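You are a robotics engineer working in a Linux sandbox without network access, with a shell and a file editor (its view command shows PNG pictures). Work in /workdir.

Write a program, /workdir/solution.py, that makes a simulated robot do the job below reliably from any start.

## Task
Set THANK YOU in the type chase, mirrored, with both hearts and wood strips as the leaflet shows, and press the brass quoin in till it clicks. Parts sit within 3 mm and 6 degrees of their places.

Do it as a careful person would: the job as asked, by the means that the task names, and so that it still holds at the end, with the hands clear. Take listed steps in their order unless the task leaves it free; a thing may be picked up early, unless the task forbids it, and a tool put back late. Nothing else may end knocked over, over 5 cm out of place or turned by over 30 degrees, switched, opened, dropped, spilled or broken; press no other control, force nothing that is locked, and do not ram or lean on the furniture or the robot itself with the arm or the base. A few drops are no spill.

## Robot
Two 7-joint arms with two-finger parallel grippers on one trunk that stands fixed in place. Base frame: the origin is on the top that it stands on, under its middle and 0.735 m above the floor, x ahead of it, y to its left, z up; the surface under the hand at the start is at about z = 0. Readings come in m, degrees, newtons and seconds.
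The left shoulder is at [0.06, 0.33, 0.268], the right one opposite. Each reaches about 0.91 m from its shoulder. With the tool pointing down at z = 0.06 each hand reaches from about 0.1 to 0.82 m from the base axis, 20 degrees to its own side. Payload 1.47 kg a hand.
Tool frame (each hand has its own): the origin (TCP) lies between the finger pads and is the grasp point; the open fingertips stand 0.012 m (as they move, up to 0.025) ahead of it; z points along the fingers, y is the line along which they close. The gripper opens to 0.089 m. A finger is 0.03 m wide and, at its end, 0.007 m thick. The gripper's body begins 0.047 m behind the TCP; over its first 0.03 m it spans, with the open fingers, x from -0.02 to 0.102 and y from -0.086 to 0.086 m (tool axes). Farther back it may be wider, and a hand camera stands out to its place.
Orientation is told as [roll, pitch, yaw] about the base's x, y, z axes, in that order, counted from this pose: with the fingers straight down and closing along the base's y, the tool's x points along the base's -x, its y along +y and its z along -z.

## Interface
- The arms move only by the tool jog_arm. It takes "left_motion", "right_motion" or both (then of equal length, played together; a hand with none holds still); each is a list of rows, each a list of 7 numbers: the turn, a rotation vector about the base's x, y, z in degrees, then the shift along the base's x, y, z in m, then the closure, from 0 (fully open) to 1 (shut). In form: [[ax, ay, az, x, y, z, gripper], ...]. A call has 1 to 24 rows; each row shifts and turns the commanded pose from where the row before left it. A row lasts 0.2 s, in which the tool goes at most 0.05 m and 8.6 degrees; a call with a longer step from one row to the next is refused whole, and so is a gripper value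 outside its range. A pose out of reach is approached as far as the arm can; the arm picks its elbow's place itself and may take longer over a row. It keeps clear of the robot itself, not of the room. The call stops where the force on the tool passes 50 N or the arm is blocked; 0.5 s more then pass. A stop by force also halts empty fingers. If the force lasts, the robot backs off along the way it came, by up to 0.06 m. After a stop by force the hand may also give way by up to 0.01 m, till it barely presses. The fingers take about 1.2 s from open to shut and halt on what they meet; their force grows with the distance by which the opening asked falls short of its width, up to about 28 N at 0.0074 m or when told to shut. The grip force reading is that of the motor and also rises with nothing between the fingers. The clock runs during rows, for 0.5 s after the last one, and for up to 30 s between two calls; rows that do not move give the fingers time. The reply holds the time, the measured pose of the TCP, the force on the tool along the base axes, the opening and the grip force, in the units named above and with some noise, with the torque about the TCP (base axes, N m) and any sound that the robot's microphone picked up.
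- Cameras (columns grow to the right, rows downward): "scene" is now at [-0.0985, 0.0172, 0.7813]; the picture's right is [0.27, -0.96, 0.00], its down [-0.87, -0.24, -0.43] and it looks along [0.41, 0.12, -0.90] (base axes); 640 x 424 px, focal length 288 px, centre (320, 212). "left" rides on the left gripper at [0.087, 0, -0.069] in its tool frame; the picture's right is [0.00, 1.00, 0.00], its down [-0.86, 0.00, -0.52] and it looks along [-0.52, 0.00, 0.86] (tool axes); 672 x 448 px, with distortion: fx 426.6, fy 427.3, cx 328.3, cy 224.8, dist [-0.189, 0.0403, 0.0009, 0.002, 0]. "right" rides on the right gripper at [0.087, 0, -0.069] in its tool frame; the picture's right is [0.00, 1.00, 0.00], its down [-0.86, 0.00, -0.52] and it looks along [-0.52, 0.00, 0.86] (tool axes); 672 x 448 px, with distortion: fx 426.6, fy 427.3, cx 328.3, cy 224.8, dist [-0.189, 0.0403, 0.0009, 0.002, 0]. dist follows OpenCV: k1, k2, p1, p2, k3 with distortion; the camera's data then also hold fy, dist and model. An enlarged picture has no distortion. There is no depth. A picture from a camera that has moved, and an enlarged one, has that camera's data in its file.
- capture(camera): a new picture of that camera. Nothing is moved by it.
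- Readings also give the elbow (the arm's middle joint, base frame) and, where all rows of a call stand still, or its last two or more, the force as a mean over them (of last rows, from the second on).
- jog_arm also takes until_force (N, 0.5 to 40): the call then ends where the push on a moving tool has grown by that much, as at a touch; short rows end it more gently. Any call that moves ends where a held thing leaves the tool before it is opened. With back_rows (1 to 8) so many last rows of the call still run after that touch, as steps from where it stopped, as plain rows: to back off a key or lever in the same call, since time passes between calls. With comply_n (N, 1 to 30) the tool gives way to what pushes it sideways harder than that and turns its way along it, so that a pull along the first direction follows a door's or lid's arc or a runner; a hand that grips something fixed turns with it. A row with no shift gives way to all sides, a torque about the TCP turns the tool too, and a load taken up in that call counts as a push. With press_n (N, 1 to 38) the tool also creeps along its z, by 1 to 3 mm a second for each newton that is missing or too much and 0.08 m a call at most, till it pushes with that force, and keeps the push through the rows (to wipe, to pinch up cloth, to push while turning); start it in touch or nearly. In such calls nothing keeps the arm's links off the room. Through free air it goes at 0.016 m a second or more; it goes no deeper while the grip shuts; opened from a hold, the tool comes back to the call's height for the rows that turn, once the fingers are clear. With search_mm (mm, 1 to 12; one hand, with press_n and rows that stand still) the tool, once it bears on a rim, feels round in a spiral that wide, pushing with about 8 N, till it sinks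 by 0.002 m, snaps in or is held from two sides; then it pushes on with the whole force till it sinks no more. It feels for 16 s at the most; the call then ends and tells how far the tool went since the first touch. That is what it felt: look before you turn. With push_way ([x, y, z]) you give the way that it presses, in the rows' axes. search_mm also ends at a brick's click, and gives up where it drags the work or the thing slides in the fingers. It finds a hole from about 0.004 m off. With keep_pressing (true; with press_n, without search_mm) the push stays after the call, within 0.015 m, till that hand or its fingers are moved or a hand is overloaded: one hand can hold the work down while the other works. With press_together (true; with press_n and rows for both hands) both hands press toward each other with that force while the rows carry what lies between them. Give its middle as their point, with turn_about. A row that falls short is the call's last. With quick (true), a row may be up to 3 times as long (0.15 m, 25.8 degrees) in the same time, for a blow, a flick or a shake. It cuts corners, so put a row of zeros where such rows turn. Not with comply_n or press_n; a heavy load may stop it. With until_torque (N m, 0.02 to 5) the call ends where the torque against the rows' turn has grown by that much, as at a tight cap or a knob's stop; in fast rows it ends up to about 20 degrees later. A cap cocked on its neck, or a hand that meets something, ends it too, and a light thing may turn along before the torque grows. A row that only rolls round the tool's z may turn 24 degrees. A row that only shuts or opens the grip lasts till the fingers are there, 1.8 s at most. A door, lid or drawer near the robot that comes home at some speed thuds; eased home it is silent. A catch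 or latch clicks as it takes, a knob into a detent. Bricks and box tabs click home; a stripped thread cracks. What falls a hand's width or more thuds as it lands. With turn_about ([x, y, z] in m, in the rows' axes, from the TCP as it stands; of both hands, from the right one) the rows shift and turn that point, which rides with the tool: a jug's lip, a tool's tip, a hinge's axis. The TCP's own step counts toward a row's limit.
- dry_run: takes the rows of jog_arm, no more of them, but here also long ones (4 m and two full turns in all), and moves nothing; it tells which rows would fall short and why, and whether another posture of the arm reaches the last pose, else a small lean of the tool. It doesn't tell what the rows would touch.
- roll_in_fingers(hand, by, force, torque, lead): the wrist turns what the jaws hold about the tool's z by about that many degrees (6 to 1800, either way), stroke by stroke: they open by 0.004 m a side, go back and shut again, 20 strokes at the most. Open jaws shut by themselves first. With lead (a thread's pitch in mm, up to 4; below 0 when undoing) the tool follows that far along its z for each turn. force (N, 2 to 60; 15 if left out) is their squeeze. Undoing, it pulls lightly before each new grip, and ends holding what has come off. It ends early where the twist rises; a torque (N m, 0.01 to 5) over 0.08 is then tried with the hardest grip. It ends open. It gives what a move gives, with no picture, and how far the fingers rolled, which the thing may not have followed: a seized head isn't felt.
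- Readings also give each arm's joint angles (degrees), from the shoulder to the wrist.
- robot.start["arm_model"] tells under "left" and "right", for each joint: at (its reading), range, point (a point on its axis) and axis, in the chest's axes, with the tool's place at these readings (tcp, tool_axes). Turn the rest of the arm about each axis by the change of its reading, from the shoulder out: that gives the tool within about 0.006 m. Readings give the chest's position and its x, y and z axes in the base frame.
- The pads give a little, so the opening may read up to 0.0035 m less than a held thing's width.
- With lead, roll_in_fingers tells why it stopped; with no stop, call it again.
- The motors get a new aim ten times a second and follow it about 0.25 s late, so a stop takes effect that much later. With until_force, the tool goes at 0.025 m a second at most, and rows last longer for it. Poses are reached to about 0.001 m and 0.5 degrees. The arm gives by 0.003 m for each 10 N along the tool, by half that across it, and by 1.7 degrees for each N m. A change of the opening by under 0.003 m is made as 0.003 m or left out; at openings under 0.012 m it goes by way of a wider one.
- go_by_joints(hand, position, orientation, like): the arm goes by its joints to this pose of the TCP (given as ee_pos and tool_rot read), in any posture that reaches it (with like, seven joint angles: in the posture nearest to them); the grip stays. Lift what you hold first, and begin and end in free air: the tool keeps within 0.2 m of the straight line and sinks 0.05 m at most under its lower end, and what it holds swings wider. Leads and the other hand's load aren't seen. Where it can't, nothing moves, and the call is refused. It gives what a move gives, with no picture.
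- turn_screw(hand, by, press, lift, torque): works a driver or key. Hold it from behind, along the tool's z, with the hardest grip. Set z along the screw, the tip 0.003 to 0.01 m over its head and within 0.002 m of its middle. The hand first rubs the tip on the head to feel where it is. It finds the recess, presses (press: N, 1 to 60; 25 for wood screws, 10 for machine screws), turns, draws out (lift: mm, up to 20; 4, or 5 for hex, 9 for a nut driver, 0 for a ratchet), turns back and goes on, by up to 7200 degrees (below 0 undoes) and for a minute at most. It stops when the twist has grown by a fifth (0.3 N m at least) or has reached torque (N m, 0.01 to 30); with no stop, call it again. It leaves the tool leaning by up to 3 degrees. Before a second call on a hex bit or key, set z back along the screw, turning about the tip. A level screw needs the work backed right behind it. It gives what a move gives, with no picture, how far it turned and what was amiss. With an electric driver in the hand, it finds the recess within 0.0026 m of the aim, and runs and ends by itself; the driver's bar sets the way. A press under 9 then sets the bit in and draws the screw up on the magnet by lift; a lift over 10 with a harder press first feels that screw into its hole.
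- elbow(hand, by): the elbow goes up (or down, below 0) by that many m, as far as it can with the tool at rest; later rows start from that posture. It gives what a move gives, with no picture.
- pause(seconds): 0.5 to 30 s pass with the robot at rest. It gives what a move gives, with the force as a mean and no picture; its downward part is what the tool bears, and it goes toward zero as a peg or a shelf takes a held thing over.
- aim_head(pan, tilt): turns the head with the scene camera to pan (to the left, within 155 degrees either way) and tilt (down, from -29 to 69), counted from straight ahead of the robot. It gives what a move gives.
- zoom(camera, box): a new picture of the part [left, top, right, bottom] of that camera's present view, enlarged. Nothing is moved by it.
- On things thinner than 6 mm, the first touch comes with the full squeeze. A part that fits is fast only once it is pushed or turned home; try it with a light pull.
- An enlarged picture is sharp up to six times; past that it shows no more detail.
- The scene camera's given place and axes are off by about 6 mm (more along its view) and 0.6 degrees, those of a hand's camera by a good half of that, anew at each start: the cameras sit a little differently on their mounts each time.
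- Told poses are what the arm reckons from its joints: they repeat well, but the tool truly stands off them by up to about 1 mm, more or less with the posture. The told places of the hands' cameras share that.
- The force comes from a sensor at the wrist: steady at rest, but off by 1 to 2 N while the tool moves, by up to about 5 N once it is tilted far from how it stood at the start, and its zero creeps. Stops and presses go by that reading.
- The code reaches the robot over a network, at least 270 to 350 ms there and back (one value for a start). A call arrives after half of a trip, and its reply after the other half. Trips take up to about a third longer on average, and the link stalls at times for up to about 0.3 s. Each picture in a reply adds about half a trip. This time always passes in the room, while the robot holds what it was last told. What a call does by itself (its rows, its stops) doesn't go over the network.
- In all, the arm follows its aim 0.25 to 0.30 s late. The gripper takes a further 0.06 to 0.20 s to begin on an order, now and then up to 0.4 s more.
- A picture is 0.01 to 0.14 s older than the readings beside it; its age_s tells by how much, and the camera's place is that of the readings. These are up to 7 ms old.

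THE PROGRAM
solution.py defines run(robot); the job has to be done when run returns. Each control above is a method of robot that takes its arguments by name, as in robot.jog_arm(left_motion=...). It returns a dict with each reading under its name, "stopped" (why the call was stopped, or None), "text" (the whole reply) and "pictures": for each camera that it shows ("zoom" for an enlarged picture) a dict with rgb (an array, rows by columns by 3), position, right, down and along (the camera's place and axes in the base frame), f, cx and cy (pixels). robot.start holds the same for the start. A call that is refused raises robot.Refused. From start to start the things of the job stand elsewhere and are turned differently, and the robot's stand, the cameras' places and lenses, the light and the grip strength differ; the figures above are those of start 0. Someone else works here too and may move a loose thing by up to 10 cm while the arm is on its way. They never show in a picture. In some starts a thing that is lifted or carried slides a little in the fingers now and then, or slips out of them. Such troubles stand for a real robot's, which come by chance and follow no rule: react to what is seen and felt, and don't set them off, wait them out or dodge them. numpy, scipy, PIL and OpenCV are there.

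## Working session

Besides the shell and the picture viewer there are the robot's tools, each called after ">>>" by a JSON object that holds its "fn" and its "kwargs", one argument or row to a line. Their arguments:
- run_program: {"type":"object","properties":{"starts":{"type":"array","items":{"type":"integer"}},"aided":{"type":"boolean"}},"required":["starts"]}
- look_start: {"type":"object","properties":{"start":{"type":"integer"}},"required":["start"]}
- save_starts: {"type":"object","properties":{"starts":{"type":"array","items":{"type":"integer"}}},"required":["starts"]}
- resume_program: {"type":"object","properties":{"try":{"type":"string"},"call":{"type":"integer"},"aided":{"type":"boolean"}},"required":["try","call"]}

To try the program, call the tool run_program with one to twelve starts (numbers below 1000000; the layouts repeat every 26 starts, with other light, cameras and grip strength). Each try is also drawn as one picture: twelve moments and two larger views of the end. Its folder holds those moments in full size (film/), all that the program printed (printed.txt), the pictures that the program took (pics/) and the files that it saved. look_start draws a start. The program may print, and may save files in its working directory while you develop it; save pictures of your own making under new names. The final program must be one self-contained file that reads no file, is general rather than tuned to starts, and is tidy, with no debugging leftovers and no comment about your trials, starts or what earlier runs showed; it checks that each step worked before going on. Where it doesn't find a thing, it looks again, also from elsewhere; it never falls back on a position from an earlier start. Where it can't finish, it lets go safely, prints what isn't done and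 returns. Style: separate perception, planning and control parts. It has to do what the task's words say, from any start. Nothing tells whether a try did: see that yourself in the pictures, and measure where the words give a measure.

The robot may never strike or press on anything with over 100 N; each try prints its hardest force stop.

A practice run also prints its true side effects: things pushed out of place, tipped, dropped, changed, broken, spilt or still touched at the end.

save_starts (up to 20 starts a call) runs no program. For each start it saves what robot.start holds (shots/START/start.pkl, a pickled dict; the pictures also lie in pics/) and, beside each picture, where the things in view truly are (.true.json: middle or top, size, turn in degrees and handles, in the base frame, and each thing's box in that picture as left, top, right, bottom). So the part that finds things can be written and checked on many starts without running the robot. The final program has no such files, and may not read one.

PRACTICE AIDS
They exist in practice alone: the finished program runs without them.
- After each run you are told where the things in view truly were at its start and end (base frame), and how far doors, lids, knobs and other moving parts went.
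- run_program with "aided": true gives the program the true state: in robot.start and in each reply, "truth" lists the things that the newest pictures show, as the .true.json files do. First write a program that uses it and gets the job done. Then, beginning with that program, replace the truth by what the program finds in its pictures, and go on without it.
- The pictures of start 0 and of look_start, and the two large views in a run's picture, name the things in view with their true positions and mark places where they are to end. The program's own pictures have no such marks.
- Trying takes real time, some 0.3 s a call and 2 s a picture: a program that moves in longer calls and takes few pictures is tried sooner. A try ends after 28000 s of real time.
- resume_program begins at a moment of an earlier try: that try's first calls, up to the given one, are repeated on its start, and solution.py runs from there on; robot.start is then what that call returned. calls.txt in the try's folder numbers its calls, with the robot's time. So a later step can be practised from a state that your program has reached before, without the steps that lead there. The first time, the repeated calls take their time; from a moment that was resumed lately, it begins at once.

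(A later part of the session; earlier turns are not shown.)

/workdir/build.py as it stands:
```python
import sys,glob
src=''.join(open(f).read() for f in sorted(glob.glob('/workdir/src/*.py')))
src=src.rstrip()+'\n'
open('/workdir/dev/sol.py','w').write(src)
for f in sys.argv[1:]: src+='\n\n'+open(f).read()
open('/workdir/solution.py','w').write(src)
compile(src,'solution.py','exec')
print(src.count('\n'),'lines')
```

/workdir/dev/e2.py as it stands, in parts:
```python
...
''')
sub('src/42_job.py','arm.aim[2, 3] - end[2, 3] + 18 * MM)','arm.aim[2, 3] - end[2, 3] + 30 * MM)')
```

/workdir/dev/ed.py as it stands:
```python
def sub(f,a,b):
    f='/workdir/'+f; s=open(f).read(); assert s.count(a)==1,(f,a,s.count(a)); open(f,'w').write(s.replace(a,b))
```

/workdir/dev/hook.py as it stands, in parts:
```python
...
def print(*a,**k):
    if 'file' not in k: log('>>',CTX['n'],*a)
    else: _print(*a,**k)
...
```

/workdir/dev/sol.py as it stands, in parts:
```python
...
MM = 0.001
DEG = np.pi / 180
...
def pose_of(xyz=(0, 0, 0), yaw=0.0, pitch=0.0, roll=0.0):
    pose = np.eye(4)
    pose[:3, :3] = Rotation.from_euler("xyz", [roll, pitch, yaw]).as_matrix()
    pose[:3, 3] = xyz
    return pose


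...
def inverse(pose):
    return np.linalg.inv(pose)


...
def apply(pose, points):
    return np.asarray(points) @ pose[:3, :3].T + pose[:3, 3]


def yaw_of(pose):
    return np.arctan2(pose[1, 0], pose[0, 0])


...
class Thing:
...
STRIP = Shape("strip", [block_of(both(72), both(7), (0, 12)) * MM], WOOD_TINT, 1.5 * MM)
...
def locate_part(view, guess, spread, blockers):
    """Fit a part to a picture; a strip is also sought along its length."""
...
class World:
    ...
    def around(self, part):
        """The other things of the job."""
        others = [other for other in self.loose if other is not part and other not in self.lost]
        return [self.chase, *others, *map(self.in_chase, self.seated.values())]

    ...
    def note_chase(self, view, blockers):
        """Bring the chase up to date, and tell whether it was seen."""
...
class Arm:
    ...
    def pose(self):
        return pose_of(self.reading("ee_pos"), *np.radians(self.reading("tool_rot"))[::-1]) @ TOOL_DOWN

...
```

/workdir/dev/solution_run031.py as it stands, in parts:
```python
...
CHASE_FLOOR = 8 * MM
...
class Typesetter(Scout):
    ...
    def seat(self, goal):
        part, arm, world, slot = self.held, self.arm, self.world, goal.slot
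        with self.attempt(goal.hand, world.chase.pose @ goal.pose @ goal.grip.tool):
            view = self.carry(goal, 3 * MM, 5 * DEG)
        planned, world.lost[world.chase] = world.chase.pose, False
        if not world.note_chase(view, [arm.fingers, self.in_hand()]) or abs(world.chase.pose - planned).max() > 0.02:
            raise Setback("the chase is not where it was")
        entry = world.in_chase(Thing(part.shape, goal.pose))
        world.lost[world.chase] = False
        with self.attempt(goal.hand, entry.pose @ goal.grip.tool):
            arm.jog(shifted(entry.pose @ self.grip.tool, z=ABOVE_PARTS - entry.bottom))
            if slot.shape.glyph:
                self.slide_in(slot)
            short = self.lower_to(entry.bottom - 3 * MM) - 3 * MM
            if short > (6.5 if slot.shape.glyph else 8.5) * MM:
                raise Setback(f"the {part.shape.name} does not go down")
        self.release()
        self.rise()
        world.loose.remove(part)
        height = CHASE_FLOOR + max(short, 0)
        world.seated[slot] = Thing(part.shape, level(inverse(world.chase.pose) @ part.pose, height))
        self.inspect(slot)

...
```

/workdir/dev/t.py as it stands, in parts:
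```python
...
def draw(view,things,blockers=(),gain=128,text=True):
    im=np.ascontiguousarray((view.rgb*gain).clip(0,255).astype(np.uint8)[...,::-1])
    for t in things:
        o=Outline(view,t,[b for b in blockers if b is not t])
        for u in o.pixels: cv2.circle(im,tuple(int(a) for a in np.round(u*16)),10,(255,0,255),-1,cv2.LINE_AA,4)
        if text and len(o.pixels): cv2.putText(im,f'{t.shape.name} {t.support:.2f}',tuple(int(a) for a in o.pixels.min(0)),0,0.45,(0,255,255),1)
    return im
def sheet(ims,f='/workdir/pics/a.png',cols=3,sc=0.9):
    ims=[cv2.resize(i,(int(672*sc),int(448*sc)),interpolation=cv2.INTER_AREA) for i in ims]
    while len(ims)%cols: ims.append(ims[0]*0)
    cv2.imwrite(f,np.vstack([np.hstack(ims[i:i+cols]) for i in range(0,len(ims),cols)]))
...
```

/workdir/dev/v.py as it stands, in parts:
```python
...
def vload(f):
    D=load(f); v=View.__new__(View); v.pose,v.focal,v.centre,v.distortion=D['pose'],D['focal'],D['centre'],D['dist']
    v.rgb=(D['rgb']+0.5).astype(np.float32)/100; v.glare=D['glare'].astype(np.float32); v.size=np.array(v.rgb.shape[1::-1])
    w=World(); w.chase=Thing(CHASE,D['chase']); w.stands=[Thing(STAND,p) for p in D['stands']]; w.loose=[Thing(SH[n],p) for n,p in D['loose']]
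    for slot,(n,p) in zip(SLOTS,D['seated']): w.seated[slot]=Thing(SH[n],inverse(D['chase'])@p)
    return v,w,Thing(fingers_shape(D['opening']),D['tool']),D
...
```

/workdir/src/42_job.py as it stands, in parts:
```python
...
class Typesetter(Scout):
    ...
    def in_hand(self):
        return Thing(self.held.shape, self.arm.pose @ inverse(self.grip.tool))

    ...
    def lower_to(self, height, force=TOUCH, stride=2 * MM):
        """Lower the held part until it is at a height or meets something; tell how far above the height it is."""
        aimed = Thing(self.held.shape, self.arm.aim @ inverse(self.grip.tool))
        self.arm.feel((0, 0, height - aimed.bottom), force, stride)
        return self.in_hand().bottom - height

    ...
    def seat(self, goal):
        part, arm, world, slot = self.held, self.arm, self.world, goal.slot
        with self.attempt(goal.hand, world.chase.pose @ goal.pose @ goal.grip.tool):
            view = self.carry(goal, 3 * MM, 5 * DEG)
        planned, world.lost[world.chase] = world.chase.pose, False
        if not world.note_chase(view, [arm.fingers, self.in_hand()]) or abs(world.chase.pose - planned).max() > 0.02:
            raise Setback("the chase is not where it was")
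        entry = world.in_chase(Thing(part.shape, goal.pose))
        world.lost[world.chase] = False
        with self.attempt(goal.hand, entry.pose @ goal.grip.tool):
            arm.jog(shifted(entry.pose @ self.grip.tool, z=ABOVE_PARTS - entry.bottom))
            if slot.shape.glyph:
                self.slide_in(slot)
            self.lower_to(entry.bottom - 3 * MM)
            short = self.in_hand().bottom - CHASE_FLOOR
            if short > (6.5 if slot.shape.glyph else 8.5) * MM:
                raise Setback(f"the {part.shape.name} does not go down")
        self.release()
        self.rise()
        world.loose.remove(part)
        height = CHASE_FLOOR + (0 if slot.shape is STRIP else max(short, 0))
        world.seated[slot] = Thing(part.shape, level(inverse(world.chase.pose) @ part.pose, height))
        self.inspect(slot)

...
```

>>> {"fn": "resume_program", "kwargs": {
  "try": "032_start1071",
  "call": 429,
  "aided": true
}}

```text
start 1071: the program ran to its end; ended at 1391 s after 234 calls; force stops 0; side effects: none; picture: runs/034_start1071/film.png
truly, at the start (base frame, m): type chase middle [0.304, 0.095, 0.009], turned -86.0 degrees; letter t type block middle [0.423, 0.271, 0.012], turned 153.0 degrees; letter h type block middle [0.132, -0.139, 0.012], turned 39.0 degrees; letter a type block middle [0.1, 0.065, 0.012], turned 132.0 degrees; letter n type block middle [0.086, -0.067, 0.012], turned 94.0 degrees; letter k type block middle [0.318, 0.355, 0.012], turned -24.0 degrees; wood furniture strip middle [0.134, 0.179, 0.006], turned -42.0 degrees; heart type block middle [0.171, 0.042, 0.012], turned -175.0 degrees; letter y type block middle [0.213, 0.344, 0.012], turned 129.0 degrees; letter o type block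 middle [0.324, -0.08, 0.012], turned -68.0 degrees; letter u type block middle [0.186, 0.436, 0.012], turned 65.0 degrees; heart type block middle [0.164, -0.033, 0.012], turned -3.0 degrees; wood furniture strip middle [0.285, -0.247, 0.006], turned 81.0 degrees; brass spring quoin middle [0.279, 0.249, 0.009], turned -30.0 degrees; type leaflet middle [0.526, -0.025, 0.133], turned -88.0 degrees; lantern leaflet middle [0.731, -0.1, 0.133], turned 90.0 degrees
truly, at the end (base frame, m): type chase middle [0.304, 0.095, 0.009], turned -86.0 degrees; letter t type block middle [0.358, 0.039, 0.02], turned -86.0 degrees; letter h type block middle [0.355, 0.066, 0.02], turned 94.0 degrees; letter a type block middle [0.353, 0.096, 0.02], turned -86.0 degrees; letter n type block middle [0.351, 0.127, 0.02], turned -86.0 degrees; letter k type block middle [0.349, 0.156, 0.02], turned -86.0 degrees; wood furniture strip middle [0.325, 0.097, 0.014], turned -86.0 degrees; heart type block middle [0.293, 0.153, 0.02], turned -86.0 degrees; letter y type block middle [0.3, 0.063, 0.02], turned -86.0 degrees; letter o type block middle [0.297, 0.095, 0.02], turned -86.0 degrees; letter u type block middle [0.295, 0.126, 0.02], turned -86.0 degrees; heart type block middle [0.302, 0.035, 0.02], turned -86.0 degrees; wood furniture strip middle [0.269, 0.093, 0.014], turned 94.0 degrees; brass spring quoin middle [0.248, 0.091, 0.017], turned 94.0 degrees
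```

```bash
cd /workdir && grep -v '! posture\|feel\|pressing' runs/034_start1071/log.txt | cut -c1-200 | tail -32; python3 build.py; awk 'length>120' solution.py; tail -12 solution.py
```

```text
stock 45 missing [] stands ['[517.2 -35.2 -90.0]', '[694.5 291.4 177.9]', '[716.5 -114.3 88.5]']  corr [-19.2 -1.2 8.9 0.3 0.8 -1.5] err type c:8brass :4type l:13
  seated 55 strip [-37.0 -7.6 2.3] 3.1 0.96
  seated 57 strip [-37.6 -8.3 1.5] 4.4 1.00
  seated 59 strip [-38.4 -10.8 3.0] 2.5 1.00
>> 59 inspect: the strip does not lie in its place
  FALLEN 61 strip ('[255.9 127.9 19.5]', 95, 5, np.float64(1.0)) [([0.325, 0.097, 0.014], -86.0, 0), ([0.256, 0.128, 0.021], -85.0, 5)]
strip 61 l 4.5 from [256, 128, 19] t5 to [261, -97] t0 lean 5
  held 83 [0.1 -0.2 -0.2 0.0 0.3 -0.1] 0.69
strip 87 l 1.2 from [261, -97, 6] t0
  held 97 [-0.2 0.0 -1.0 0.0 0.3 -0.0] 0.85
>> 99 Setback: the strip does not go down.
  held 103 [-0.0 -0.1 -0.1 -0.0 0.1 -0.0] 0.83
strip 110 l 0.7 from [161, -22, 6] t0
  held 119 [-0.1 0.0 -0.4 0.0 -0.5 -0.1] 0.84
>> 121 Setback: the strip does not go down.
  held 124 [-0.0 -0.0 0.3 -0.0 0.3 0.0] 0.85
strip 131 r 0.8 from [136, 78, 6] t0
  held 152 [-0.0 -0.0 -1.2 0.0 0.0 0.1] 0.85
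  seated 157 strip [1.3 -9.6 -0.6] 0.3 0.96
  seated 166 strip [-0.4 0.1 -0.1] 0.6 0.61
quoin 166 l 0.7 from [282, 246, 8] t0
  held 188 [0.4 0.0 1.2 -1.2 -0.0 0.0] 0.98
  seated 193 quoin [-0.1 -0.4 3.1] 0.3 0.98
   ! 218 jog_arm heard: snap
   press 219 [-0.8 -56.5 57.4] [0.0, -0.2, 0.7] True
  seated 221 quoin [0.4 -0.5 1.2] 0.4 0.97
>> 221 done
FINAL . . . . . . . . . . . . .
2312 lines
                self.park()


def run(robot):
    typesetter = Typesetter(robot)
    try:
        typesetter.work()
        print("The type is set and the quoin has clicked.")
    except Exception as reason:     # a Failure or anything unforeseen: the hands must let go in any case
        undone = ", ".join(slot.shape.name for slot in SLOTS if not typesetter.is_done(slot))
        print(f"Stopped: {reason}. Not done: {undone}.")
    typesetter.clear_hands()
```

```bash
cd /workdir && grep 'feel' runs/034_start1071/log.txt | cut -c1-160 | tail -14; echo; for f in runs/029*/log.txt runs/030*/log.txt; do awk '/^strip/{s=1;h=$3} /^[A-Zhq]/{s=0} s&&/held/{H=$0;k=1;next} s&&k&&/feel [0-9]/{print h, $0; k=0}' $f; done | cut -c1-110 | grep ' T ' | head -30; cat > dev/s8.py <<'EOF'
from v import *
ims=[]
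for n in (97,119,152):
    v,w,fg,D=vload(f'/workdir/runs/034_start1071/v{n:03d}.pkl'); h=Thing(STRIP,D['held'][1])
    w.note_chase(v,[fg,h]); c=[t for t in D['truth'] if 'chase' in t['name']][0]; s=[t for t in D['truth'] if 'strip' in t['name'] and t['centre'][2]>0.03][0]
    C=pose_of((*c['centre'][:2],0),np.radians(c['yaw'])); h2=locate_part(v,h,[3*MM,1.5*MM,3*MM,.7*DEG,4*DEG,.7*DEG],[fg])
    print(n,'true strip in true chase',apply(inverse(C),s['centre'])*1e3,s['tilt'],'seen',apply(inverse(w.chase.pose),h2.centre)*1e3,'chase err',apply(inverse(C),w.chase.pose[:3,3])*1e3,(yaw_of(w.chase.pose)/DEG-c['yaw']))
    ims.append(draw(v,[w.chase,h2],[fg,h2,*w.around(None)[1:]],text=False))
sheet(ims,cols=3,sc=0.8)
EOF
cd dev && python3 s8.py
```

```text
    feel 78 [-0.4 -0.0 -26.0] - [-91.4 -44.0 49.3] [-0.8, -0.1, -0.9]
    feel 85 [0.0 0.0 -39.9] T [192.3 -0.4 30.0] [-0.4, -0.4, -0.2]
    feel 92 [-0.0 -0.0 -26.0] - [188.1 -56.7 31.1] [-0.5, 0.0, -0.9]
    feel 99 [0.0 0.0 -24.5] T [-0.2 -46.0 49.0] [-0.8, -0.3, 0.3]
    feel 105 [0.0 0.0 -38.0] T [105.1 -152.6 31.8] [-0.6, 0.2, 0.5]
    feel 115 [-0.0 -0.0 -26.0] - [105.7 -152.9 31.4] [-0.2, -0.2, -0.6]
    feel 121 [0.0 0.0 -24.5] T [0.7 -45.9 49.2] [-0.7, 0.1, -0.1]
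    feel 126 [0.0 0.0 -38.0] T [4.1 -169.7 31.0] [-0.6, 0.0, -0.1]
    feel 148 [-0.0 -0.0 -26.0] - [5.1 -170.3 31.6] [0.4, 0.0, 0.7]
    feel 154 [0.0 0.0 -24.5] T [0.5 -45.5 48.5] [0.0, -0.3, 1.2]
    feel 162 [0.0 0.0 -22.0] - [0.4 -82.0 38.8] [0.4, -0.3, 0.1]
    feel 183 [-0.0 -0.0 -26.0] - [-156.6 -14.0 33.5] [-0.4, 0.0, -0.8]
    feel 190 [0.0 0.0 -31.0] T [-0.6 -56.3 48.0] [-0.3, -0.3, -1.8]
    feel 211 [0.0 0.0 -11.1] T [-0.2 -56.2 50.5] [0.5, 0.1, 1.0]

l     feel 202 [0.0 0.0 -31.0] T [-0.3 1.6 39.2] [-0.4, -0.4, 0.9]
l     feel 341 [0.0 0.0 -24.5] T [0.5 -46.2 49.0] [-0.5, -0.5, 1.8]
l     feel 203 [0.0 0.0 -31.0] T [0.3 2.0 39.3] [-0.1, 0.4, 0.4]
l     feel 400 [0.0 0.0 -24.5] T [0.5 -45.7 48.8] [-0.1, -0.2, 1.0]
l     feel 235 [0.0 0.0 -31.0] T [0.8 0.9 40.2] [0.2, 0.0, 0.4]
l     feel 375 [0.0 0.0 -24.5] T [0.6 -46.3 48.5] [0.2, 0.1, 1.0]
l     feel 235 [0.0 0.0 -31.0] T [0.2 1.2 39.8] [0.3, -0.1, 0.9]
r     feel 563 [0.0 0.0 -38.0] T [-192.6 76.7 29.1] [-0.1, -0.5, 0.5]
l     feel 590 [0.0 0.0 -24.5] T [-0.4 -46.3 48.8] [0.2, 0.2, 0.7]
r     feel 252 [0.0 0.0 -31.0] T [-2.0 1.6 39.6] [0.4, -0.3, 0.6]
l     feel 427 [0.0 0.0 -24.5] T [0.2 -45.6 48.7] [-0.3, -0.1, 0.6]
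r     feel 223 [0.0 0.0 -31.0] T [0.2 1.5 39.5] [-0.3, -0.2, 0.8]
r     feel 435 [0.0 0.0 -24.5] T [-0.2 -45.3 49.3] [-0.4, -0.2, 1.0]
r     feel 227 [0.0 0.0 -31.0] T [0.0 1.4 39.4] [0.2, -0.7, 0.2]
r     feel 422 [0.0 0.0 -38.0] T [155.5 -20.9 33.0] [0.5, -0.4, 1.2]
l     feel 449 [0.0 0.0 -24.5] T [0.2 -46.2 48.6] [-0.6, -0.6, 0.2]
r     feel 226 [0.0 0.0 -38.0] T [-198.4 72.8 29.1] [0.7, 1.1, 0.0]
l     feel 255 [0.0 0.0 -31.0] T [-1.9 1.4 48.8] [0.3, 0.6, 0.4]
l     feel 260 [0.0 0.0 -38.0] T [-145.6 89.2 31.2] [0.6, 0.4, 0.0]
r     feel 293 [0.0 0.0 -31.0] T [1.1 2.1 39.8] [0.4, 0.7, 0.7]
r     feel 511 [0.0 0.0 -38.0] T [-222.2 90.5 29.1] [1.1, 0.6, 1.1]
l     feel 540 [0.0 0.0 -24.5] T [-0.5 -46.2 48.1] [0.4, 0.2, -0.3]
r     feel 175 [0.0 0.0 -31.0] T [-0.6 1.8 39.5] [-0.1, -0.6, 1.2]
l     feel 372 [0.0 0.0 -38.0] T [263.2 59.9 33.3] [0.2, -0.2, -0.4]
r     feel 397 [0.0 0.0 -24.5] T [-1.1 -45.8 48.8] [-0.2, 0.3, 0.5]
r     feel 178 [0.0 0.0 -31.0] T [-0.1 1.9 40.1] [-0.2, 0.0, 0.5]
r     feel 431 [0.0 0.0 -24.5] T [-1.0 -45.7 48.7] [0.1, -0.1, 1.1]
r     feel 278 [0.0 0.0 -31.0] T [-0.4 1.1 39.3] [-0.2, -1.0, 0.1]
r     feel 432 [0.0 0.0 -24.5] T [-0.9 -46.1 48.6] [-1.1, -1.0, 0.6]
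l     feel 196 [0.0 0.0 -31.0] T [-0.4 2.0 39.0] [0.8, 0.3, 0.8]
97 true strip in true chase [ -0.15 -45.1   52.  ] 0 seen [  0.36 -46.04  51.06] chase err [-0.04  0.93  0.  ] 0.5025336697337792
119 true strip in true chase [ -0.15 -45.1   52.  ] 0 seen [ -0.61 -45.29  51.14] chase err [0.46 0.98 0.  ] 0.2372262780752692
152 true strip in true chase [ -0.15 -45.1   52.  ] 0 seen [ -0.1  -45.83  50.42] chase err [0.31 0.67 0.  ] 0.5961464460466743
```

View /workdir/pics/a.png

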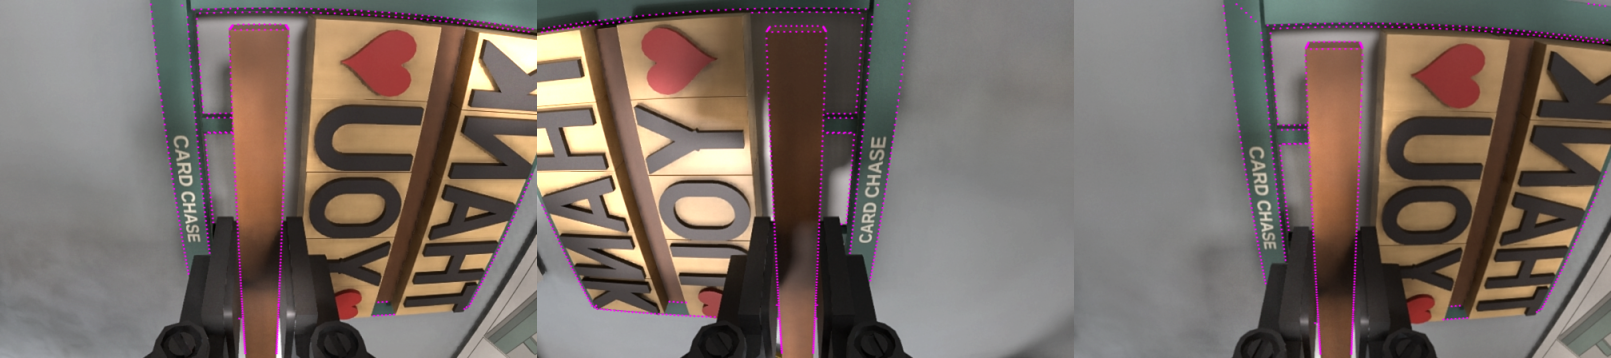

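```bash
cd /workdir/dev && python3 - <<'EOF'
from ed import sub
sub('src/42_job.py', '''            self.lower_to(entry.bottom - 3 * MM)
            short = self.in_hand().bottom - CHASE_FLOOR
''', '''            short = self.lower_to(entry.bottom - 3 * MM) - 3 * MM
''')
EOF
cd /workdir && python3 build.py && diff dev/solution_run031.py solution.py; python3 -c "
for l in (5,16,17,18,19,20,23,25,8,13,24,4): print(26*(80+l)+l, end=', ')"
```

```text
2311 lines
655a656,680
> def lengthwise_error(view, strip, blockers):
>     """How far along its length a strip lies from its fit. Its long edges do not tell that, but its colour does."""
>     points = apply(strip.pose, block_of(np.arange(-150, 151) * MM, [0], [STRIP.size[2] / 2]))
>     pixels = view.project(points)[None]
>     logs = np.log(sample(cv2.GaussianBlur(view.rgb, (0, 0), 1.5), pixels) + 0.03)
>     reddish = ramp(logs[..., 0] - logs[..., 1], 0.05, 0.13)
>     plain = view.shows(pixels) & (logs[..., 1] > -1.5) & (sample(view.glare, pixels) < 0.5)
>     signs_for = reddish * ~hidden(points, view.eye, [thing for thing in blockers if thing.shape is not CHASE])
>     signs_against = (1 - reddish) * ~hidden(points, view.eye, blockers)
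>     shifts = np.arange(-70, 71, 2) * MM
>     covered = ray_lengths(view.eye - shifts[:, None, None] * strip.pose[:3, 0], points - view.eye, strip) < np.inf
>     gains = (covered * plain * (signs_for - 3 * signs_against)).sum(1)
>     return shifts[np.argmax(gains - 0.3 * abs(shifts) / MM)]
> 
> 
> def locate_part(view, guess, spread, blockers):
>     """Fit a part to a picture; a strip is also sought along its length."""
>     part = locate(view, guess, spread, blockers)
>     error = lengthwise_error(view, part, blockers) if part.shape is STRIP and part.support else 0
>     if abs(error) < 3 * MM:
>         return part
>     slid = locate(view, Thing(STRIP, part.pose @ pose_of((error, 0, 0))), spread, blockers)
>     return slid if abs(error) > 7 * MM or slid.support > part.support + 0.02 else part
> 
> 
668c693
<             thing = locate(view, match, spread, blockers)
---
>             thing = locate_part(view, match, spread, blockers)
770c795
<     fits = [locate(view, expected, spread, [fingers]) for spread in spreads]
---
>     fits = [locate_part(view, expected, spread, [fingers]) for spread in spreads]
895c920
<         found = locate(view, Thing(shape, pose), ANY_WAY, [*things, *blockers])
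---
>         found = locate_part(view, Thing(shape, pose), ANY_WAY, [*things, *blockers])
988c1013
<         part = locate(view, self.in_chase(self.seated[slot]), spread, [*blockers, self.chase, *others])
---
>         part = locate_part(view, self.in_chase(self.seated[slot]), spread, [*blockers, self.chase, *others])
1038c1063
<             found = locate(view, part, ANY_WAY, [*things, *blockers])
---
>             found = locate_part(view, part, ANY_WAY, [*things, *blockers])
2157c2182
<         height = CHASE_FLOOR + max(short, 0)
---
>         height = CHASE_FLOOR + (0 if slot.shape is STRIP else max(short, 0))
2283c2308
<     except Failure as failure:
---
>     except Exception as reason:     # a Failure or anything unforeseen: the hands must let go in any case
2285c2310
<         print(f"Stopped, as {failure}. Not done: {undone}.")
---
>         print(f"Stopped: {reason}. Not done: {undone}.")
2215, 2512, 2539, 2566, 2593, 2620, 2701, 2755, 2296, 2431, 2728, 2188, 
```

>>> {"fn": "run_program", "kwargs": {
  "starts": [2215,2512,2539,2566,2593,2620,2701,2755,2485,2431]
}}

```text
start 2215: the program ran to its end; ended at 1020 s after 493 calls; force stops 0; side effects: none; picture: runs/035_start2215/film.png
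truly, at the start (base frame, m): type chase middle [0.304, 0.095, 0.009], turned -86.0 degrees; letter t type block middle [0.423, 0.271, 0.012], turned 153.0 degrees; letter h type block middle [0.132, -0.139, 0.012], turned 39.0 degrees; letter a type block middle [0.1, 0.065, 0.012], turned 132.0 degrees; letter n type block middle [0.086, -0.067, 0.012], turned 94.0 degrees; letter k type block middle [0.318, 0.355, 0.012], turned -24.0 degrees; wood furniture strip middle [0.134, 0.179, 0.006], turned -42.0 degrees; heart type block middle [0.171, 0.042, 0.012], turned -175.0 degrees; letter y type block middle [0.213, 0.344, 0.012], turned 129.0 degrees; letter o type block middle [0.324, -0.08, 0.012], turned -68.0 degrees; letter u type block middle [0.186, 0.436, 0.012], turned 65.0 degrees; heart type block middle [0.164, -0.033, 0.012], turned -3.0 degrees; wood furniture strip middle [0.285, -0.247, 0.006], turned 81.0 degrees; brass spring quoin middle [0.279, 0.249, 0.009], turned -30.0 degrees; album leaflet middle [0.7, 0.306, 0.133], turned 180.0 degrees; type leaflet middle [0.526, -0.025, 0.133], turned -88.0 degrees
truly, at the end (base frame, m): type chase middle [0.304, 0.095, 0.009], turned -86.0 degrees; letter t type block middle [0.358, 0.039, 0.02], turned -86.0 degrees; letter h type block middle [0.355, 0.066, 0.02], turned 94.0 degrees; letter a type block middle [0.353, 0.096, 0.02], turned -86.0 degrees; letter n type block middle [0.351, 0.127, 0.02], turned -86.0 degrees; letter k type block middle [0.349, 0.156, 0.02], turned -86.0 degrees; wood furniture strip middle [0.325, 0.097, 0.014], turned 94.0 degrees; heart type block middle [0.293, 0.153, 0.02], turned -86.0 degrees; letter y type block middle [0.3, 0.063, 0.02], turned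 -86.0 degrees; letter o type block middle [0.297, 0.095, 0.02], turned -86.0 degrees; letter u type block middle [0.295, 0.126, 0.02], turned -86.0 degrees; heart type block middle [0.302, 0.035, 0.02], turned -86.0 degrees; wood furniture strip middle [0.269, 0.093, 0.014], turned 94.0 degrees; brass spring quoin middle [0.248, 0.091, 0.017], turned -86.0 degrees
Setback: go_by_joints was refused: it found no way there; nothing moved.
Setback: go_by_joints was refused: it found no way there; nothing moved.
The type is set and the quoin has clicked.

start 2512: the program ran to its end; ended at 956 s after 462 calls; force stops 0; side effects: none; picture: runs/035_start2512/film.png
truly, at the start (base frame, m): type chase middle [0.288, -0.199, 0.009], turned -95.0 degrees; letter t type block middle [0.434, -0.015, 0.012], turned -57.0 degrees; letter h type block middle [0.373, -0.365, 0.012], turned 139.0 degrees; letter a type block middle [0.257, 0.017, 0.012], turned -176.0 degrees; letter k type block middle [0.088, 0.053, 0.012], turned -109.0 degrees; wood furniture strip middle [0.206, 0.146, 0.006], turned 69.0 degrees; heart type block middle [0.161, -0.191, 0.012], turned 158.0 degrees; letter y type block middle [0.364, 0.087, 0.012], turned 105.0 degrees; letter o type block middle [0.386, -0.435, 0.012], turned 131.0 degrees; letter u type block middle [0.151, -0.099, 0.012], turned 92.0 degrees; heart type block middle [0.203, -0.358, 0.012], turned 148.0 degrees; wood furniture strip middle [0.232, -0.464, 0.006], turned -159.0 degrees; brass spring quoin middle [0.352, -0.031, 0.009], turned -134.0 degrees; album leaflet middle [0.7, 0.006, 0.133], turned -180.0 degrees; type leaflet middle [0.534, -0.32, 0.133], turned -90.0 degrees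; chipboard spacer middle [0.395, 0.175, 0.011], turned -90.0 degrees
truly, at the end (base frame, m): type chase middle [0.289, -0.2, 0.009], turned -95.0 degrees; letter t type block middle [0.332, -0.264, 0.02], turned -95.0 degrees; letter h type block middle [0.334, -0.237, 0.02], turned 85.0 degrees; letter a type block middle [0.337, -0.206, 0.02], turned -95.0 degrees; letter n type block middle [0.34, -0.176, 0.02], turned -95.0 degrees; letter k type block middle [0.342, -0.146, 0.02], turned -95.0 degrees; wood furniture strip middle [0.309, -0.202, 0.014], turned 85.0 degrees; heart type block middle [0.276, -0.259, 0.02], turned -95.0 degrees; letter y type block middle [0.278, -0.231, 0.02], turned -95.0 degrees; letter o type block middle [0.281, -0.199, 0.02], turned 85.0 degrees; letter u type block middle [0.284, -0.168, 0.02], turned -95.0 degrees; heart type block middle [0.287, -0.14, 0.02], turned -95.0 degrees; wood furniture strip middle [0.253, -0.196, 0.014], turned -95.0 degrees; brass spring quoin middle [0.233, -0.195, 0.017], turned 85.0 degrees
Setback: go_by_joints was refused: it found no way there; nothing moved.
The type is set and the quoin has clicked.

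start 2539: the program ran to its end; ended at 1065 s after 492 calls; force stops 0; side effects: none; picture: runs/035_start2539/film.png
truly, at the start (base frame, m): type chase middle [0.314, 0.142, 0.009], turned -93.0 degrees; letter h type block middle [0.386, -0.005, 0.012], turned 59.0 degrees; letter a type block middle [0.044, 0.192, 0.012], turned 44.0 degrees; letter n type block middle [0.321, -0.081, 0.012], turned -109.0 degrees; letter k type block middle [0.348, 0.363, 0.012], turned 5.0 degrees; wood furniture strip middle [0.45, 0.381, 0.006], turned 91.0 degrees; heart type block middle [0.123, 0.045, 0.012], turned -127.0 degrees; letter o type block middle [0.179, 0.205, 0.012], turned 40.0 degrees; letter u type block middle [0.354, 0.455, 0.012], turned -14.0 degrees; heart type block middle [0.111, -0.027, 0.012], turned -113.0 degrees; wood furniture strip middle [0.228, -0.108, 0.006], turned -121.0 degrees; brass spring quoin middle [0.372, 0.293, 0.009], turned 177.0 degrees; type leaflet middle [0.534, 0.03, 0.133], turned -90.0 degrees; chipboard spacer middle [0.395, 0.525, 0.011], turned -90.0 degrees; chipboard spacer middle [0.395, 0.571, 0.011], turned -90.0 degrees; spacer rest middle [0.395, 0.548, 0.005], turned -90.0 degrees
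truly, at the end (base frame, m): type chase middle [0.314, 0.142, 0.009], turned -93.0 degrees; letter t type block middle [0.36, 0.08, 0.02], turned -93.0 degrees; letter h type block middle [0.361, 0.107, 0.02], turned -93.0 degrees; letter a type block middle [0.362, 0.138, 0.02], turned -93.0 degrees; letter n type block middle [0.364, 0.169, 0.02], turned -93.0 degrees; letter k type block middle [0.365, 0.198, 0.02], turned -93.0 degrees; wood furniture strip middle [0.279, 0.143, 0.014], turned 87.0 degrees; heart type block middle [0.304, 0.082, 0.02], turned -93.0 degrees; letter y type block middle [0.305, 0.111, 0.02], turned -93.0 degrees; letter o type block middle [0.307, 0.143, 0.02], turned -93.0 degrees; letter u type block middle [0.308, 0.174, 0.02], turned -93.0 degrees; heart type block middle [0.309, 0.201, 0.02], turned -93.0 degrees; wood furniture strip middle [0.335, 0.141, 0.014], turned -93.0 degrees; brass spring quoin middle [0.258, 0.145, 0.018], turned -93.0 degrees
Setback: there is no way to carry the strip.
The type is set and the quoin has clicked.

start 2566: the program ran to its end; ended at 833 s after 400 calls; force stops 0; side effects: none; picture: runs/035_start2566/film.png
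truly, at the start (base frame, m): type chase middle [0.313, 0.093, 0.009], turned -91.0 degrees; letter t type block middle [0.225, 0.463, 0.012], turned 19.0 degrees; letter h type block middle [0.194, -0.075, 0.012], turned -133.0 degrees; letter a type block middle [0.158, 0.01, 0.012], turned -30.0 degrees; letter n type block middle [0.109, -0.085, 0.012], turned 8.0 degrees; letter k type block middle [0.152, 0.376, 0.012], turned 63.0 degrees; wood furniture strip middle [0.345, 0.403, 0.006], turned 4.0 degrees; heart type block middle [0.327, -0.029, 0.012], turned 90.0 degrees; letter y type block middle [0.321, 0.305, 0.012], turned 147.0 degrees; letter o type block middle [0.289, -0.081, 0.012], turned -109.0 degrees; letter u type block middle [0.176, 0.082, 0.012], turned 120.0 degrees; heart type block middle [0.145, 0.202, 0.012], turned -52.0 degrees; wood furniture strip middle [0.344, -0.225, 0.006], turned -167.0 degrees; brass spring quoin middle [0.233, 0.255, 0.009], turned -49.0 degrees; type leaflet middle [0.534, -0.02, 0.133], turned -90.0 degrees; lantern leaflet middle [0.731, -0.1, 0.133], turned 90.0 degrees
truly, at the end (base frame, m): type chase middle [0.313, 0.093, 0.009], turned -91.0 degrees; letter t type block middle [0.361, 0.033, 0.02], turned -91.0 degrees; letter h type block middle [0.361, 0.06, 0.02], turned -91.0 degrees; letter a type block middle [0.361, 0.091, 0.02], turned -91.0 degrees; letter n type block middle [0.362, 0.121, 0.02], turned 89.0 degrees; letter k type block middle [0.362, 0.15, 0.02], turned -91.0 degrees; wood furniture strip middle [0.333, 0.094, 0.014], turned 89.0 degrees; heart type block middle [0.305, 0.033, 0.02], turned -91.0 degrees; letter y type block middle [0.305, 0.062, 0.02], turned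 -91.0 degrees; letter o type block middle [0.305, 0.094, 0.02], turned -91.0 degrees; letter u type block middle [0.306, 0.125, 0.02], turned -91.0 degrees; heart type block middle [0.306, 0.152, 0.02], turned -91.0 degrees; wood furniture strip middle [0.277, 0.095, 0.014], turned -91.0 degrees; brass spring quoin middle [0.256, 0.094, 0.017], turned 89.0 degrees
Setback: go_by_joints was refused: it found no way there; nothing moved.
The type is set and the quoin has clicked.

start 2593: the program ran to its end; ended at 871 s after 412 calls; force stops 0; side effects: none; picture: runs/035_start2593/film.png
truly, at the start (base frame, m): type chase middle [0.311, 0.171, 0.009], turned -82.0 degrees; letter h type block middle [0.352, -0.011, 0.012], turned -18.0 degrees; letter a type block middle [0.362, 0.42, 0.012], turned 111.0 degrees; letter n type block middle [0.25, -0.044, 0.012], turned 80.0 degrees; letter k type block middle [0.312, 0.334, 0.012], turned 155.0 degrees; heart type block middle [0.189, 0.013, 0.012], turned -3.0 degrees; letter y type block middle [0.439, 0.39, 0.012], turned -99.0 degrees; letter o type block middle [0.315, -0.085, 0.012], turned -115.0 degrees; letter u type block middle [0.172, 0.325, 0.012], turned -61.0 degrees; heart type block middle [0.153, 0.081, 0.012], turned 100.0 degrees; wood furniture strip middle [0.117, 0.191, 0.006], turned -108.0 degrees; type leaflet middle [0.524, 0.069, 0.133], turned -88.0 degrees; chipboard spacer middle [0.395, 0.575, 0.011], turned -90.0 degrees; spacer rest middle [0.395, 0.598, 0.005], turned -90.0 degrees; chipboard spacer middle [0.395, 0.621, 0.011], turned -90.0 degrees; brass thumb nut middle [0.51, 0.585, 0.006], turned 180.0 degrees
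truly, at the end (base frame, m): type chase middle [0.311, 0.171, 0.009], turned -82.0 degrees; letter t type block middle [0.367, 0.118, 0.02], turned -82.0 degrees; letter h type block middle [0.364, 0.145, 0.02], turned -82.0 degrees; letter a type block middle [0.36, 0.175, 0.02], turned -82.0 degrees; letter n type block middle [0.355, 0.206, 0.02], turned 98.0 degrees; letter k type block middle [0.352, 0.235, 0.02], turned -82.0 degrees; wood furniture strip middle [0.276, 0.166, 0.014], turned -82.0 degrees; heart type block middle [0.312, 0.11, 0.02], turned -82.0 degrees; letter y type block middle [0.308, 0.138, 0.02], turned -82.0 degrees; letter o type block middle [0.303, 0.17, 0.02], turned -82.0 degrees; letter u type block middle [0.299, 0.201, 0.02], turned -82.0 degrees; heart type block middle [0.296, 0.228, 0.02], turned -82.0 degrees; wood furniture strip middle [0.331, 0.173, 0.014], turned 98.0 degrees; brass spring quoin middle [0.255, 0.163, 0.017], turned 98.0 degrees
The type is set and the quoin has clicked.

start 2620: the program ran to its end; ended at 851 s after 401 calls; force stops 0; side effects: none; picture: runs/035_start2620/film.png
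truly, at the start (base frame, m): type chase middle [0.276, 0.148, 0.009], turned -135.0 degrees; letter t type block middle [0.502, 0.433, 0.012], turned 77.0 degrees; letter h type block middle [0.166, 0.294, 0.012], turned -122.0 degrees; letter a type block middle [0.462, 0.217, 0.012], turned 9.0 degrees; letter n type block middle [0.043, 0.148, 0.012], turned -164.0 degrees; letter k type block middle [0.221, 0.311, 0.012], turned 37.0 degrees; wood furniture strip middle [0.372, 0.443, 0.006], turned 5.0 degrees; heart type block middle [0.202, 0.006, 0.012], turned 76.0 degrees; letter y type block middle [0.498, 0.336, 0.012], turned 10.0 degrees; letter o type block middle [0.147, -0.045, 0.012], turned -43.0 degrees; letter u type block middle [0.444, 0.298, 0.012], turned -35.0 degrees; heart type block middle [0.134, 0.082, 0.012], turned -97.0 degrees; wood furniture strip middle [0.045, -0.122, 0.006], turned 54.0 degrees; brass spring quoin middle [0.377, 0.252, 0.009], turned -163.0 degrees; type leaflet middle [0.302, -0.129, 0.133], turned -132.0 degrees; album leaflet middle [0.712, 0.004, 0.133], turned 135.0 degrees
truly, at the end (base frame, m): type chase middle [0.276, 0.148, 0.009], turned -135.0 degrees; letter t type block middle [0.268, 0.071, 0.02], turned -135.0 degrees; letter h type block middle [0.287, 0.091, 0.02], turned -135.0 degrees; letter a type block middle [0.308, 0.112, 0.02], turned -135.0 degrees; letter n type block middle [0.33, 0.134, 0.02], turned -135.0 degrees; letter k type block middle [0.351, 0.155, 0.02], turned -135.0 degrees; wood furniture strip middle [0.291, 0.134, 0.014], turned 45.0 degrees; heart type block middle [0.312, 0.195, 0.02], turned -135.0 degrees; letter y type block middle [0.248, 0.131,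 0.02], turned -135.0 degrees; letter o type block middle [0.271, 0.154, 0.02], turned -135.0 degrees; letter u type block middle [0.293, 0.176, 0.02], turned -135.0 degrees; heart type block middle [0.228, 0.111, 0.02], turned -135.0 degrees; wood furniture strip middle [0.25, 0.173, 0.014], turned 45.0 degrees; brass spring quoin middle [0.236, 0.188, 0.017], turned -135.0 degrees
The type is set and the quoin has clicked.

start 2701: the program ran to its end; ended at 1055 s after 486 calls; force stops 0; side effects: none; picture: runs/035_start2701/film.png
truly, at the start (base frame, m): type chase middle [0.334, -0.116, 0.009], turned -88.0 degrees; letter t type block middle [0.082, 0.116, 0.012], turned -120.0 degrees; letter h type block middle [0.368, -0.252, 0.012], turned -8.0 degrees; letter a type block middle [0.452, 0.049, 0.012], turned -164.0 degrees; letter n type block middle [0.175, -0.343, 0.012], turned -127.0 degrees; letter k type block middle [0.408, 0.152, 0.012], turned 13.0 degrees; wood furniture strip middle [0.223, 0.19, 0.006], turned 22.0 degrees; heart type block middle [0.173, -0.047, 0.012], turned 126.0 degrees; letter y type block middle [0.248, 0.039, 0.012], turned 157.0 degrees; letter o type block middle [0.161, -0.136, 0.012], turned -51.0 degrees; letter u type block middle [0.157, 0.068, 0.012], turned -78.0 degrees; heart type block middle [0.266, -0.335, 0.012], turned -172.0 degrees; wood furniture strip middle [0.328, -0.418, 0.006], turned 21.0 degrees; brass spring quoin middle [0.322, 0.068, 0.009], turned -104.0 degrees; type leaflet middle [0.534, -0.22, 0.133], turned -90.0 degrees; album leaflet middle [0.7, 0.106, 0.133], turned 180.0 degrees
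truly, at the end (base frame, m): type chase middle [0.334, -0.116, 0.009], turned -88.0 degrees; letter t type block middle [0.384, -0.174, 0.02], turned -88.0 degrees; letter h type block middle [0.383, -0.147, 0.02], turned -88.0 degrees; letter a type block middle [0.382, -0.117, 0.02], turned -88.0 degrees; letter n type block middle [0.381, -0.086, 0.02], turned -88.0 degrees; letter k type block middle [0.38, -0.057, 0.02], turned -88.0 degrees; wood furniture strip middle [0.298, -0.118, 0.014], turned 92.0 degrees; heart type block middle [0.328, -0.176, 0.02], turned -88.0 degrees; letter y type block middle [0.327, -0.148, 0.02], turned -88.0 degrees; letter o type block middle [0.326, -0.116, 0.02], turned -88.0 degrees; letter u type block middle [0.325, -0.085, 0.02], turned -88.0 degrees; heart type block middle [0.324, -0.057, 0.02], turned -88.0 degrees; wood furniture strip middle [0.354, -0.115, 0.014], turned -88.0 degrees; brass spring quoin middle [0.277, -0.118, 0.017], turned -88.0 degrees
The type is set and the quoin has clicked.

start 2755: the program ran to its end; ended at 1213 s after 570 calls; force stops 0; side effects: none; picture: runs/035_start2755/film.png
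truly, at the start (base frame, m): type chase middle [0.257, -0.281, 0.009], turned -84.0 degrees; letter t type block middle [-0.021, -0.092, 0.012], turned -27.0 degrees; letter h type block middle [0.265, -0.479, 0.012], turned 168.0 degrees; letter a type block middle [0.191, -0.078, 0.012], turned -21.0 degrees; letter n type block middle [0.034, -0.436, 0.012], turned 62.0 degrees; letter k type block middle [0.332, -0.055, 0.012], turned -161.0 degrees; wood furniture strip middle [0.213, 0.077, 0.006], turned 117.0 degrees; heart type block middle [0.091, -0.193, 0.012], turned 147.0 degrees; letter y type block middle [0.108, -0.121, 0.012], turned 24.0 degrees; letter u type block middle [0.134, 0.085, 0.012], turned 87.0 degrees; heart type block middle [0.254, -0.415, 0.012], turned 116.0 degrees; wood furniture strip middle [0.158, -0.542, 0.006], turned 131.0 degrees; brass spring quoin middle [0.185, -0.431, 0.009], turned -78.0 degrees; chipboard spacer middle [0.345, 0.125, 0.011], turned -90.0 degrees; album leaflet middle [0.65, -0.044, 0.133], turned 180.0 degrees; brass thumb nut middle [0.46, 0.135, 0.006], turned 180.0 degrees
truly, at the end (base frame, m): type chase middle [0.257, -0.281, 0.009], turned -84.0 degrees; letter t type block middle [0.312, -0.336, 0.02], turned -84.0 degrees; letter h type block middle [0.309, -0.309, 0.02], turned 96.0 degrees; letter a type block middle [0.306, -0.278, 0.02], turned -84.0 degrees; letter n type block middle [0.303, -0.247, 0.02], turned 96.0 degrees; letter k type block middle [0.3, -0.219, 0.02], turned -84.0 degrees; wood furniture strip middle [0.278, -0.279, 0.014], turned 96.0 degrees; heart type block middle [0.256, -0.341, 0.02], turned -84.0 degrees; letter y type block middle [0.253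, -0.313, 0.02], turned -84.0 degrees; letter o type block middle [0.25, -0.281, 0.02], turned 96.0 degrees; letter u type block middle [0.247, -0.251, 0.02], turned -84.0 degrees; heart type block middle [0.244, -0.223, 0.02], turned -84.0 degrees; wood furniture strip middle [0.222, -0.286, 0.014], turned -84.0 degrees; brass spring quoin middle [0.201, -0.287, 0.017], turned 96.0 degrees
Setback: go_by_joints was refused: it found no way there; nothing moved.
Setback: the N has shifted in the fingers.
Setback: a part has left the right hand.
The type is set and the quoin has clicked.

start 2485: the program ran to its end; ended at 1004 s after 482 calls; force stops 0; side effects: none; picture: runs/035_start2485/film.png
truly, at the start (base frame, m): type chase middle [0.305, 0.194, 0.009], turned -92.0 degrees; letter h type block middle [0.241, 0.014, 0.012], turned -141.0 degrees; letter a type block middle [0.396, 0.469, 0.012], turned 114.0 degrees; letter n type block middle [0.185, 0.057, 0.012], turned 3.0 degrees; letter k type block middle [0.406, 0.402, 0.012], turned 90.0 degrees; wood furniture strip middle [0.327, 0.411, 0.006], turned 78.0 degrees; heart type block middle [0.136, 0.225, 0.012], turned -140.0 degrees; letter y type block middle [0.17, 0.323, 0.012], turned -179.0 degrees; letter o type block middle [0.02, 0.141, 0.012], turned 94.0 degrees; heart type block middle [0.111, -0.082, 0.012], turned 40.0 degrees; wood furniture strip middle [0.326, -0.076, 0.006], turned -6.0 degrees; brass spring quoin middle [0.386, 0.346, 0.009], turned -79.0 degrees; type leaflet middle [0.534, 0.08, 0.133], turned -90.0 degrees; chipboard spacer middle [0.395, 0.575, 0.011], turned -90.0 degrees; chipboard spacer middle [0.395, 0.621, 0.011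], turned -90.0 degrees; spacer rest middle [0.395, 0.598, 0.005], turned -90.0 degrees
truly, at the end (base frame, m): type chase middle [0.305, 0.194, 0.009], turned -92.0 degrees; letter t type block middle [0.351, 0.132, 0.02], turned -92.0 degrees; letter h type block middle [0.352, 0.16, 0.02], turned -92.0 degrees; letter a type block middle [0.353, 0.19, 0.02], turned -92.0 degrees; letter n type block middle [0.354, 0.221, 0.02], turned 88.0 degrees; letter k type block middle [0.356, 0.25, 0.02], turned -92.0 degrees; wood furniture strip middle [0.325, 0.194, 0.014], turned 88.0 degrees; heart type block middle [0.3, 0.253, 0.02], turned -92.0 degrees; letter y type block middle [0.296, 0.163, 0.02], turned -92.0 degrees; letter o type block middle [0.297, 0.195, 0.02], turned 88.0 degrees; letter u type block middle [0.299, 0.226, 0.02], turned -92.0 degrees; heart type block middle [0.295, 0.135, 0.02], turned -92.0 degrees; wood furniture strip middle [0.269, 0.196, 0.014], turned 88.0 degrees; brass spring quoin middle [0.248, 0.197, 0.017], turned -92.0 degrees
The type is set and the quoin has clicked.

start 2431: the program ran to its end; ended at 996 s after 469 calls; force stops 0; side effects: none; picture: runs/035_start2431/film.png
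truly, at the start (base frame, m): type chase middle [0.319, 0.138, 0.009], turned -92.0 degrees; letter t type block middle [0.118, 0.24, 0.012], turned 14.0 degrees; letter h type block middle [0.341, -0.109, 0.012], turned -99.0 degrees; letter a type block middle [0.103, -0.052, 0.012], turned 11.0 degrees; letter n type block middle [0.243, -0.081, 0.012], turned 34.0 degrees; letter k type block middle [0.259, 0.458, 0.012], turned 32.0 degrees; wood furniture strip middle [0.384, 0.357, 0.006], turned 102.0 degrees; heart type block middle [0.217, 0.004, 0.012], turned 31.0 degrees; letter y type block middle [0.173, 0.337, 0.012], turned -106.0 degrees; letter o type block middle [0.171, 0.175, 0.012], turned -62.0 degrees; letter u type block middle [0.321, -0.031, 0.012], turned 131.0 degrees; heart type block middle [0.445, 0.266, 0.012], turned -82.0 degrees; wood furniture strip middle [0.209, -0.264, 0.006], turned -160.0 degrees; brass spring quoin middle [0.317, 0.289, 0.009], turned -40.0 degrees; type leaflet middle [0.534, -0.02, 0.133], turned -90.0 degrees; chipboard spacer middle [0.395, 0.475, 0.011], turned -90.0 degrees
truly, at the end (base frame, m): type chase middle [0.319, 0.138, 0.009], turned -92.0 degrees; letter t type block middle [0.366, 0.076, 0.02], turned -92.0 degrees; letter h type block middle [0.367, 0.103, 0.02], turned -92.0 degrees; letter a type block middle [0.368, 0.134, 0.02], turned -92.0 degrees; letter n type block middle [0.369, 0.164, 0.02], turned 88.0 degrees; letter k type block middle [0.37, 0.193, 0.02], turned -92.0 degrees; wood furniture strip middle [0.34, 0.138, 0.014], turned 88.0 degrees; heart type block middle [0.31, 0.078, 0.02], turned -92.0 degrees; letter y type block middle [0.311, 0.106, 0.02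], turned -92.0 degrees; letter o type block middle [0.312, 0.138, 0.02], turned 88.0 degrees; letter u type block middle [0.313, 0.169, 0.02], turned -92.0 degrees; heart type block middle [0.314, 0.196, 0.02], turned -92.0 degrees; wood furniture strip middle [0.284, 0.138, 0.014], turned -92.0 degrees; brass spring quoin middle [0.263, 0.14, 0.017], turned -92.0 degrees
Setback: a part has left the left hand.
The type is set and the quoin has clicked.
```

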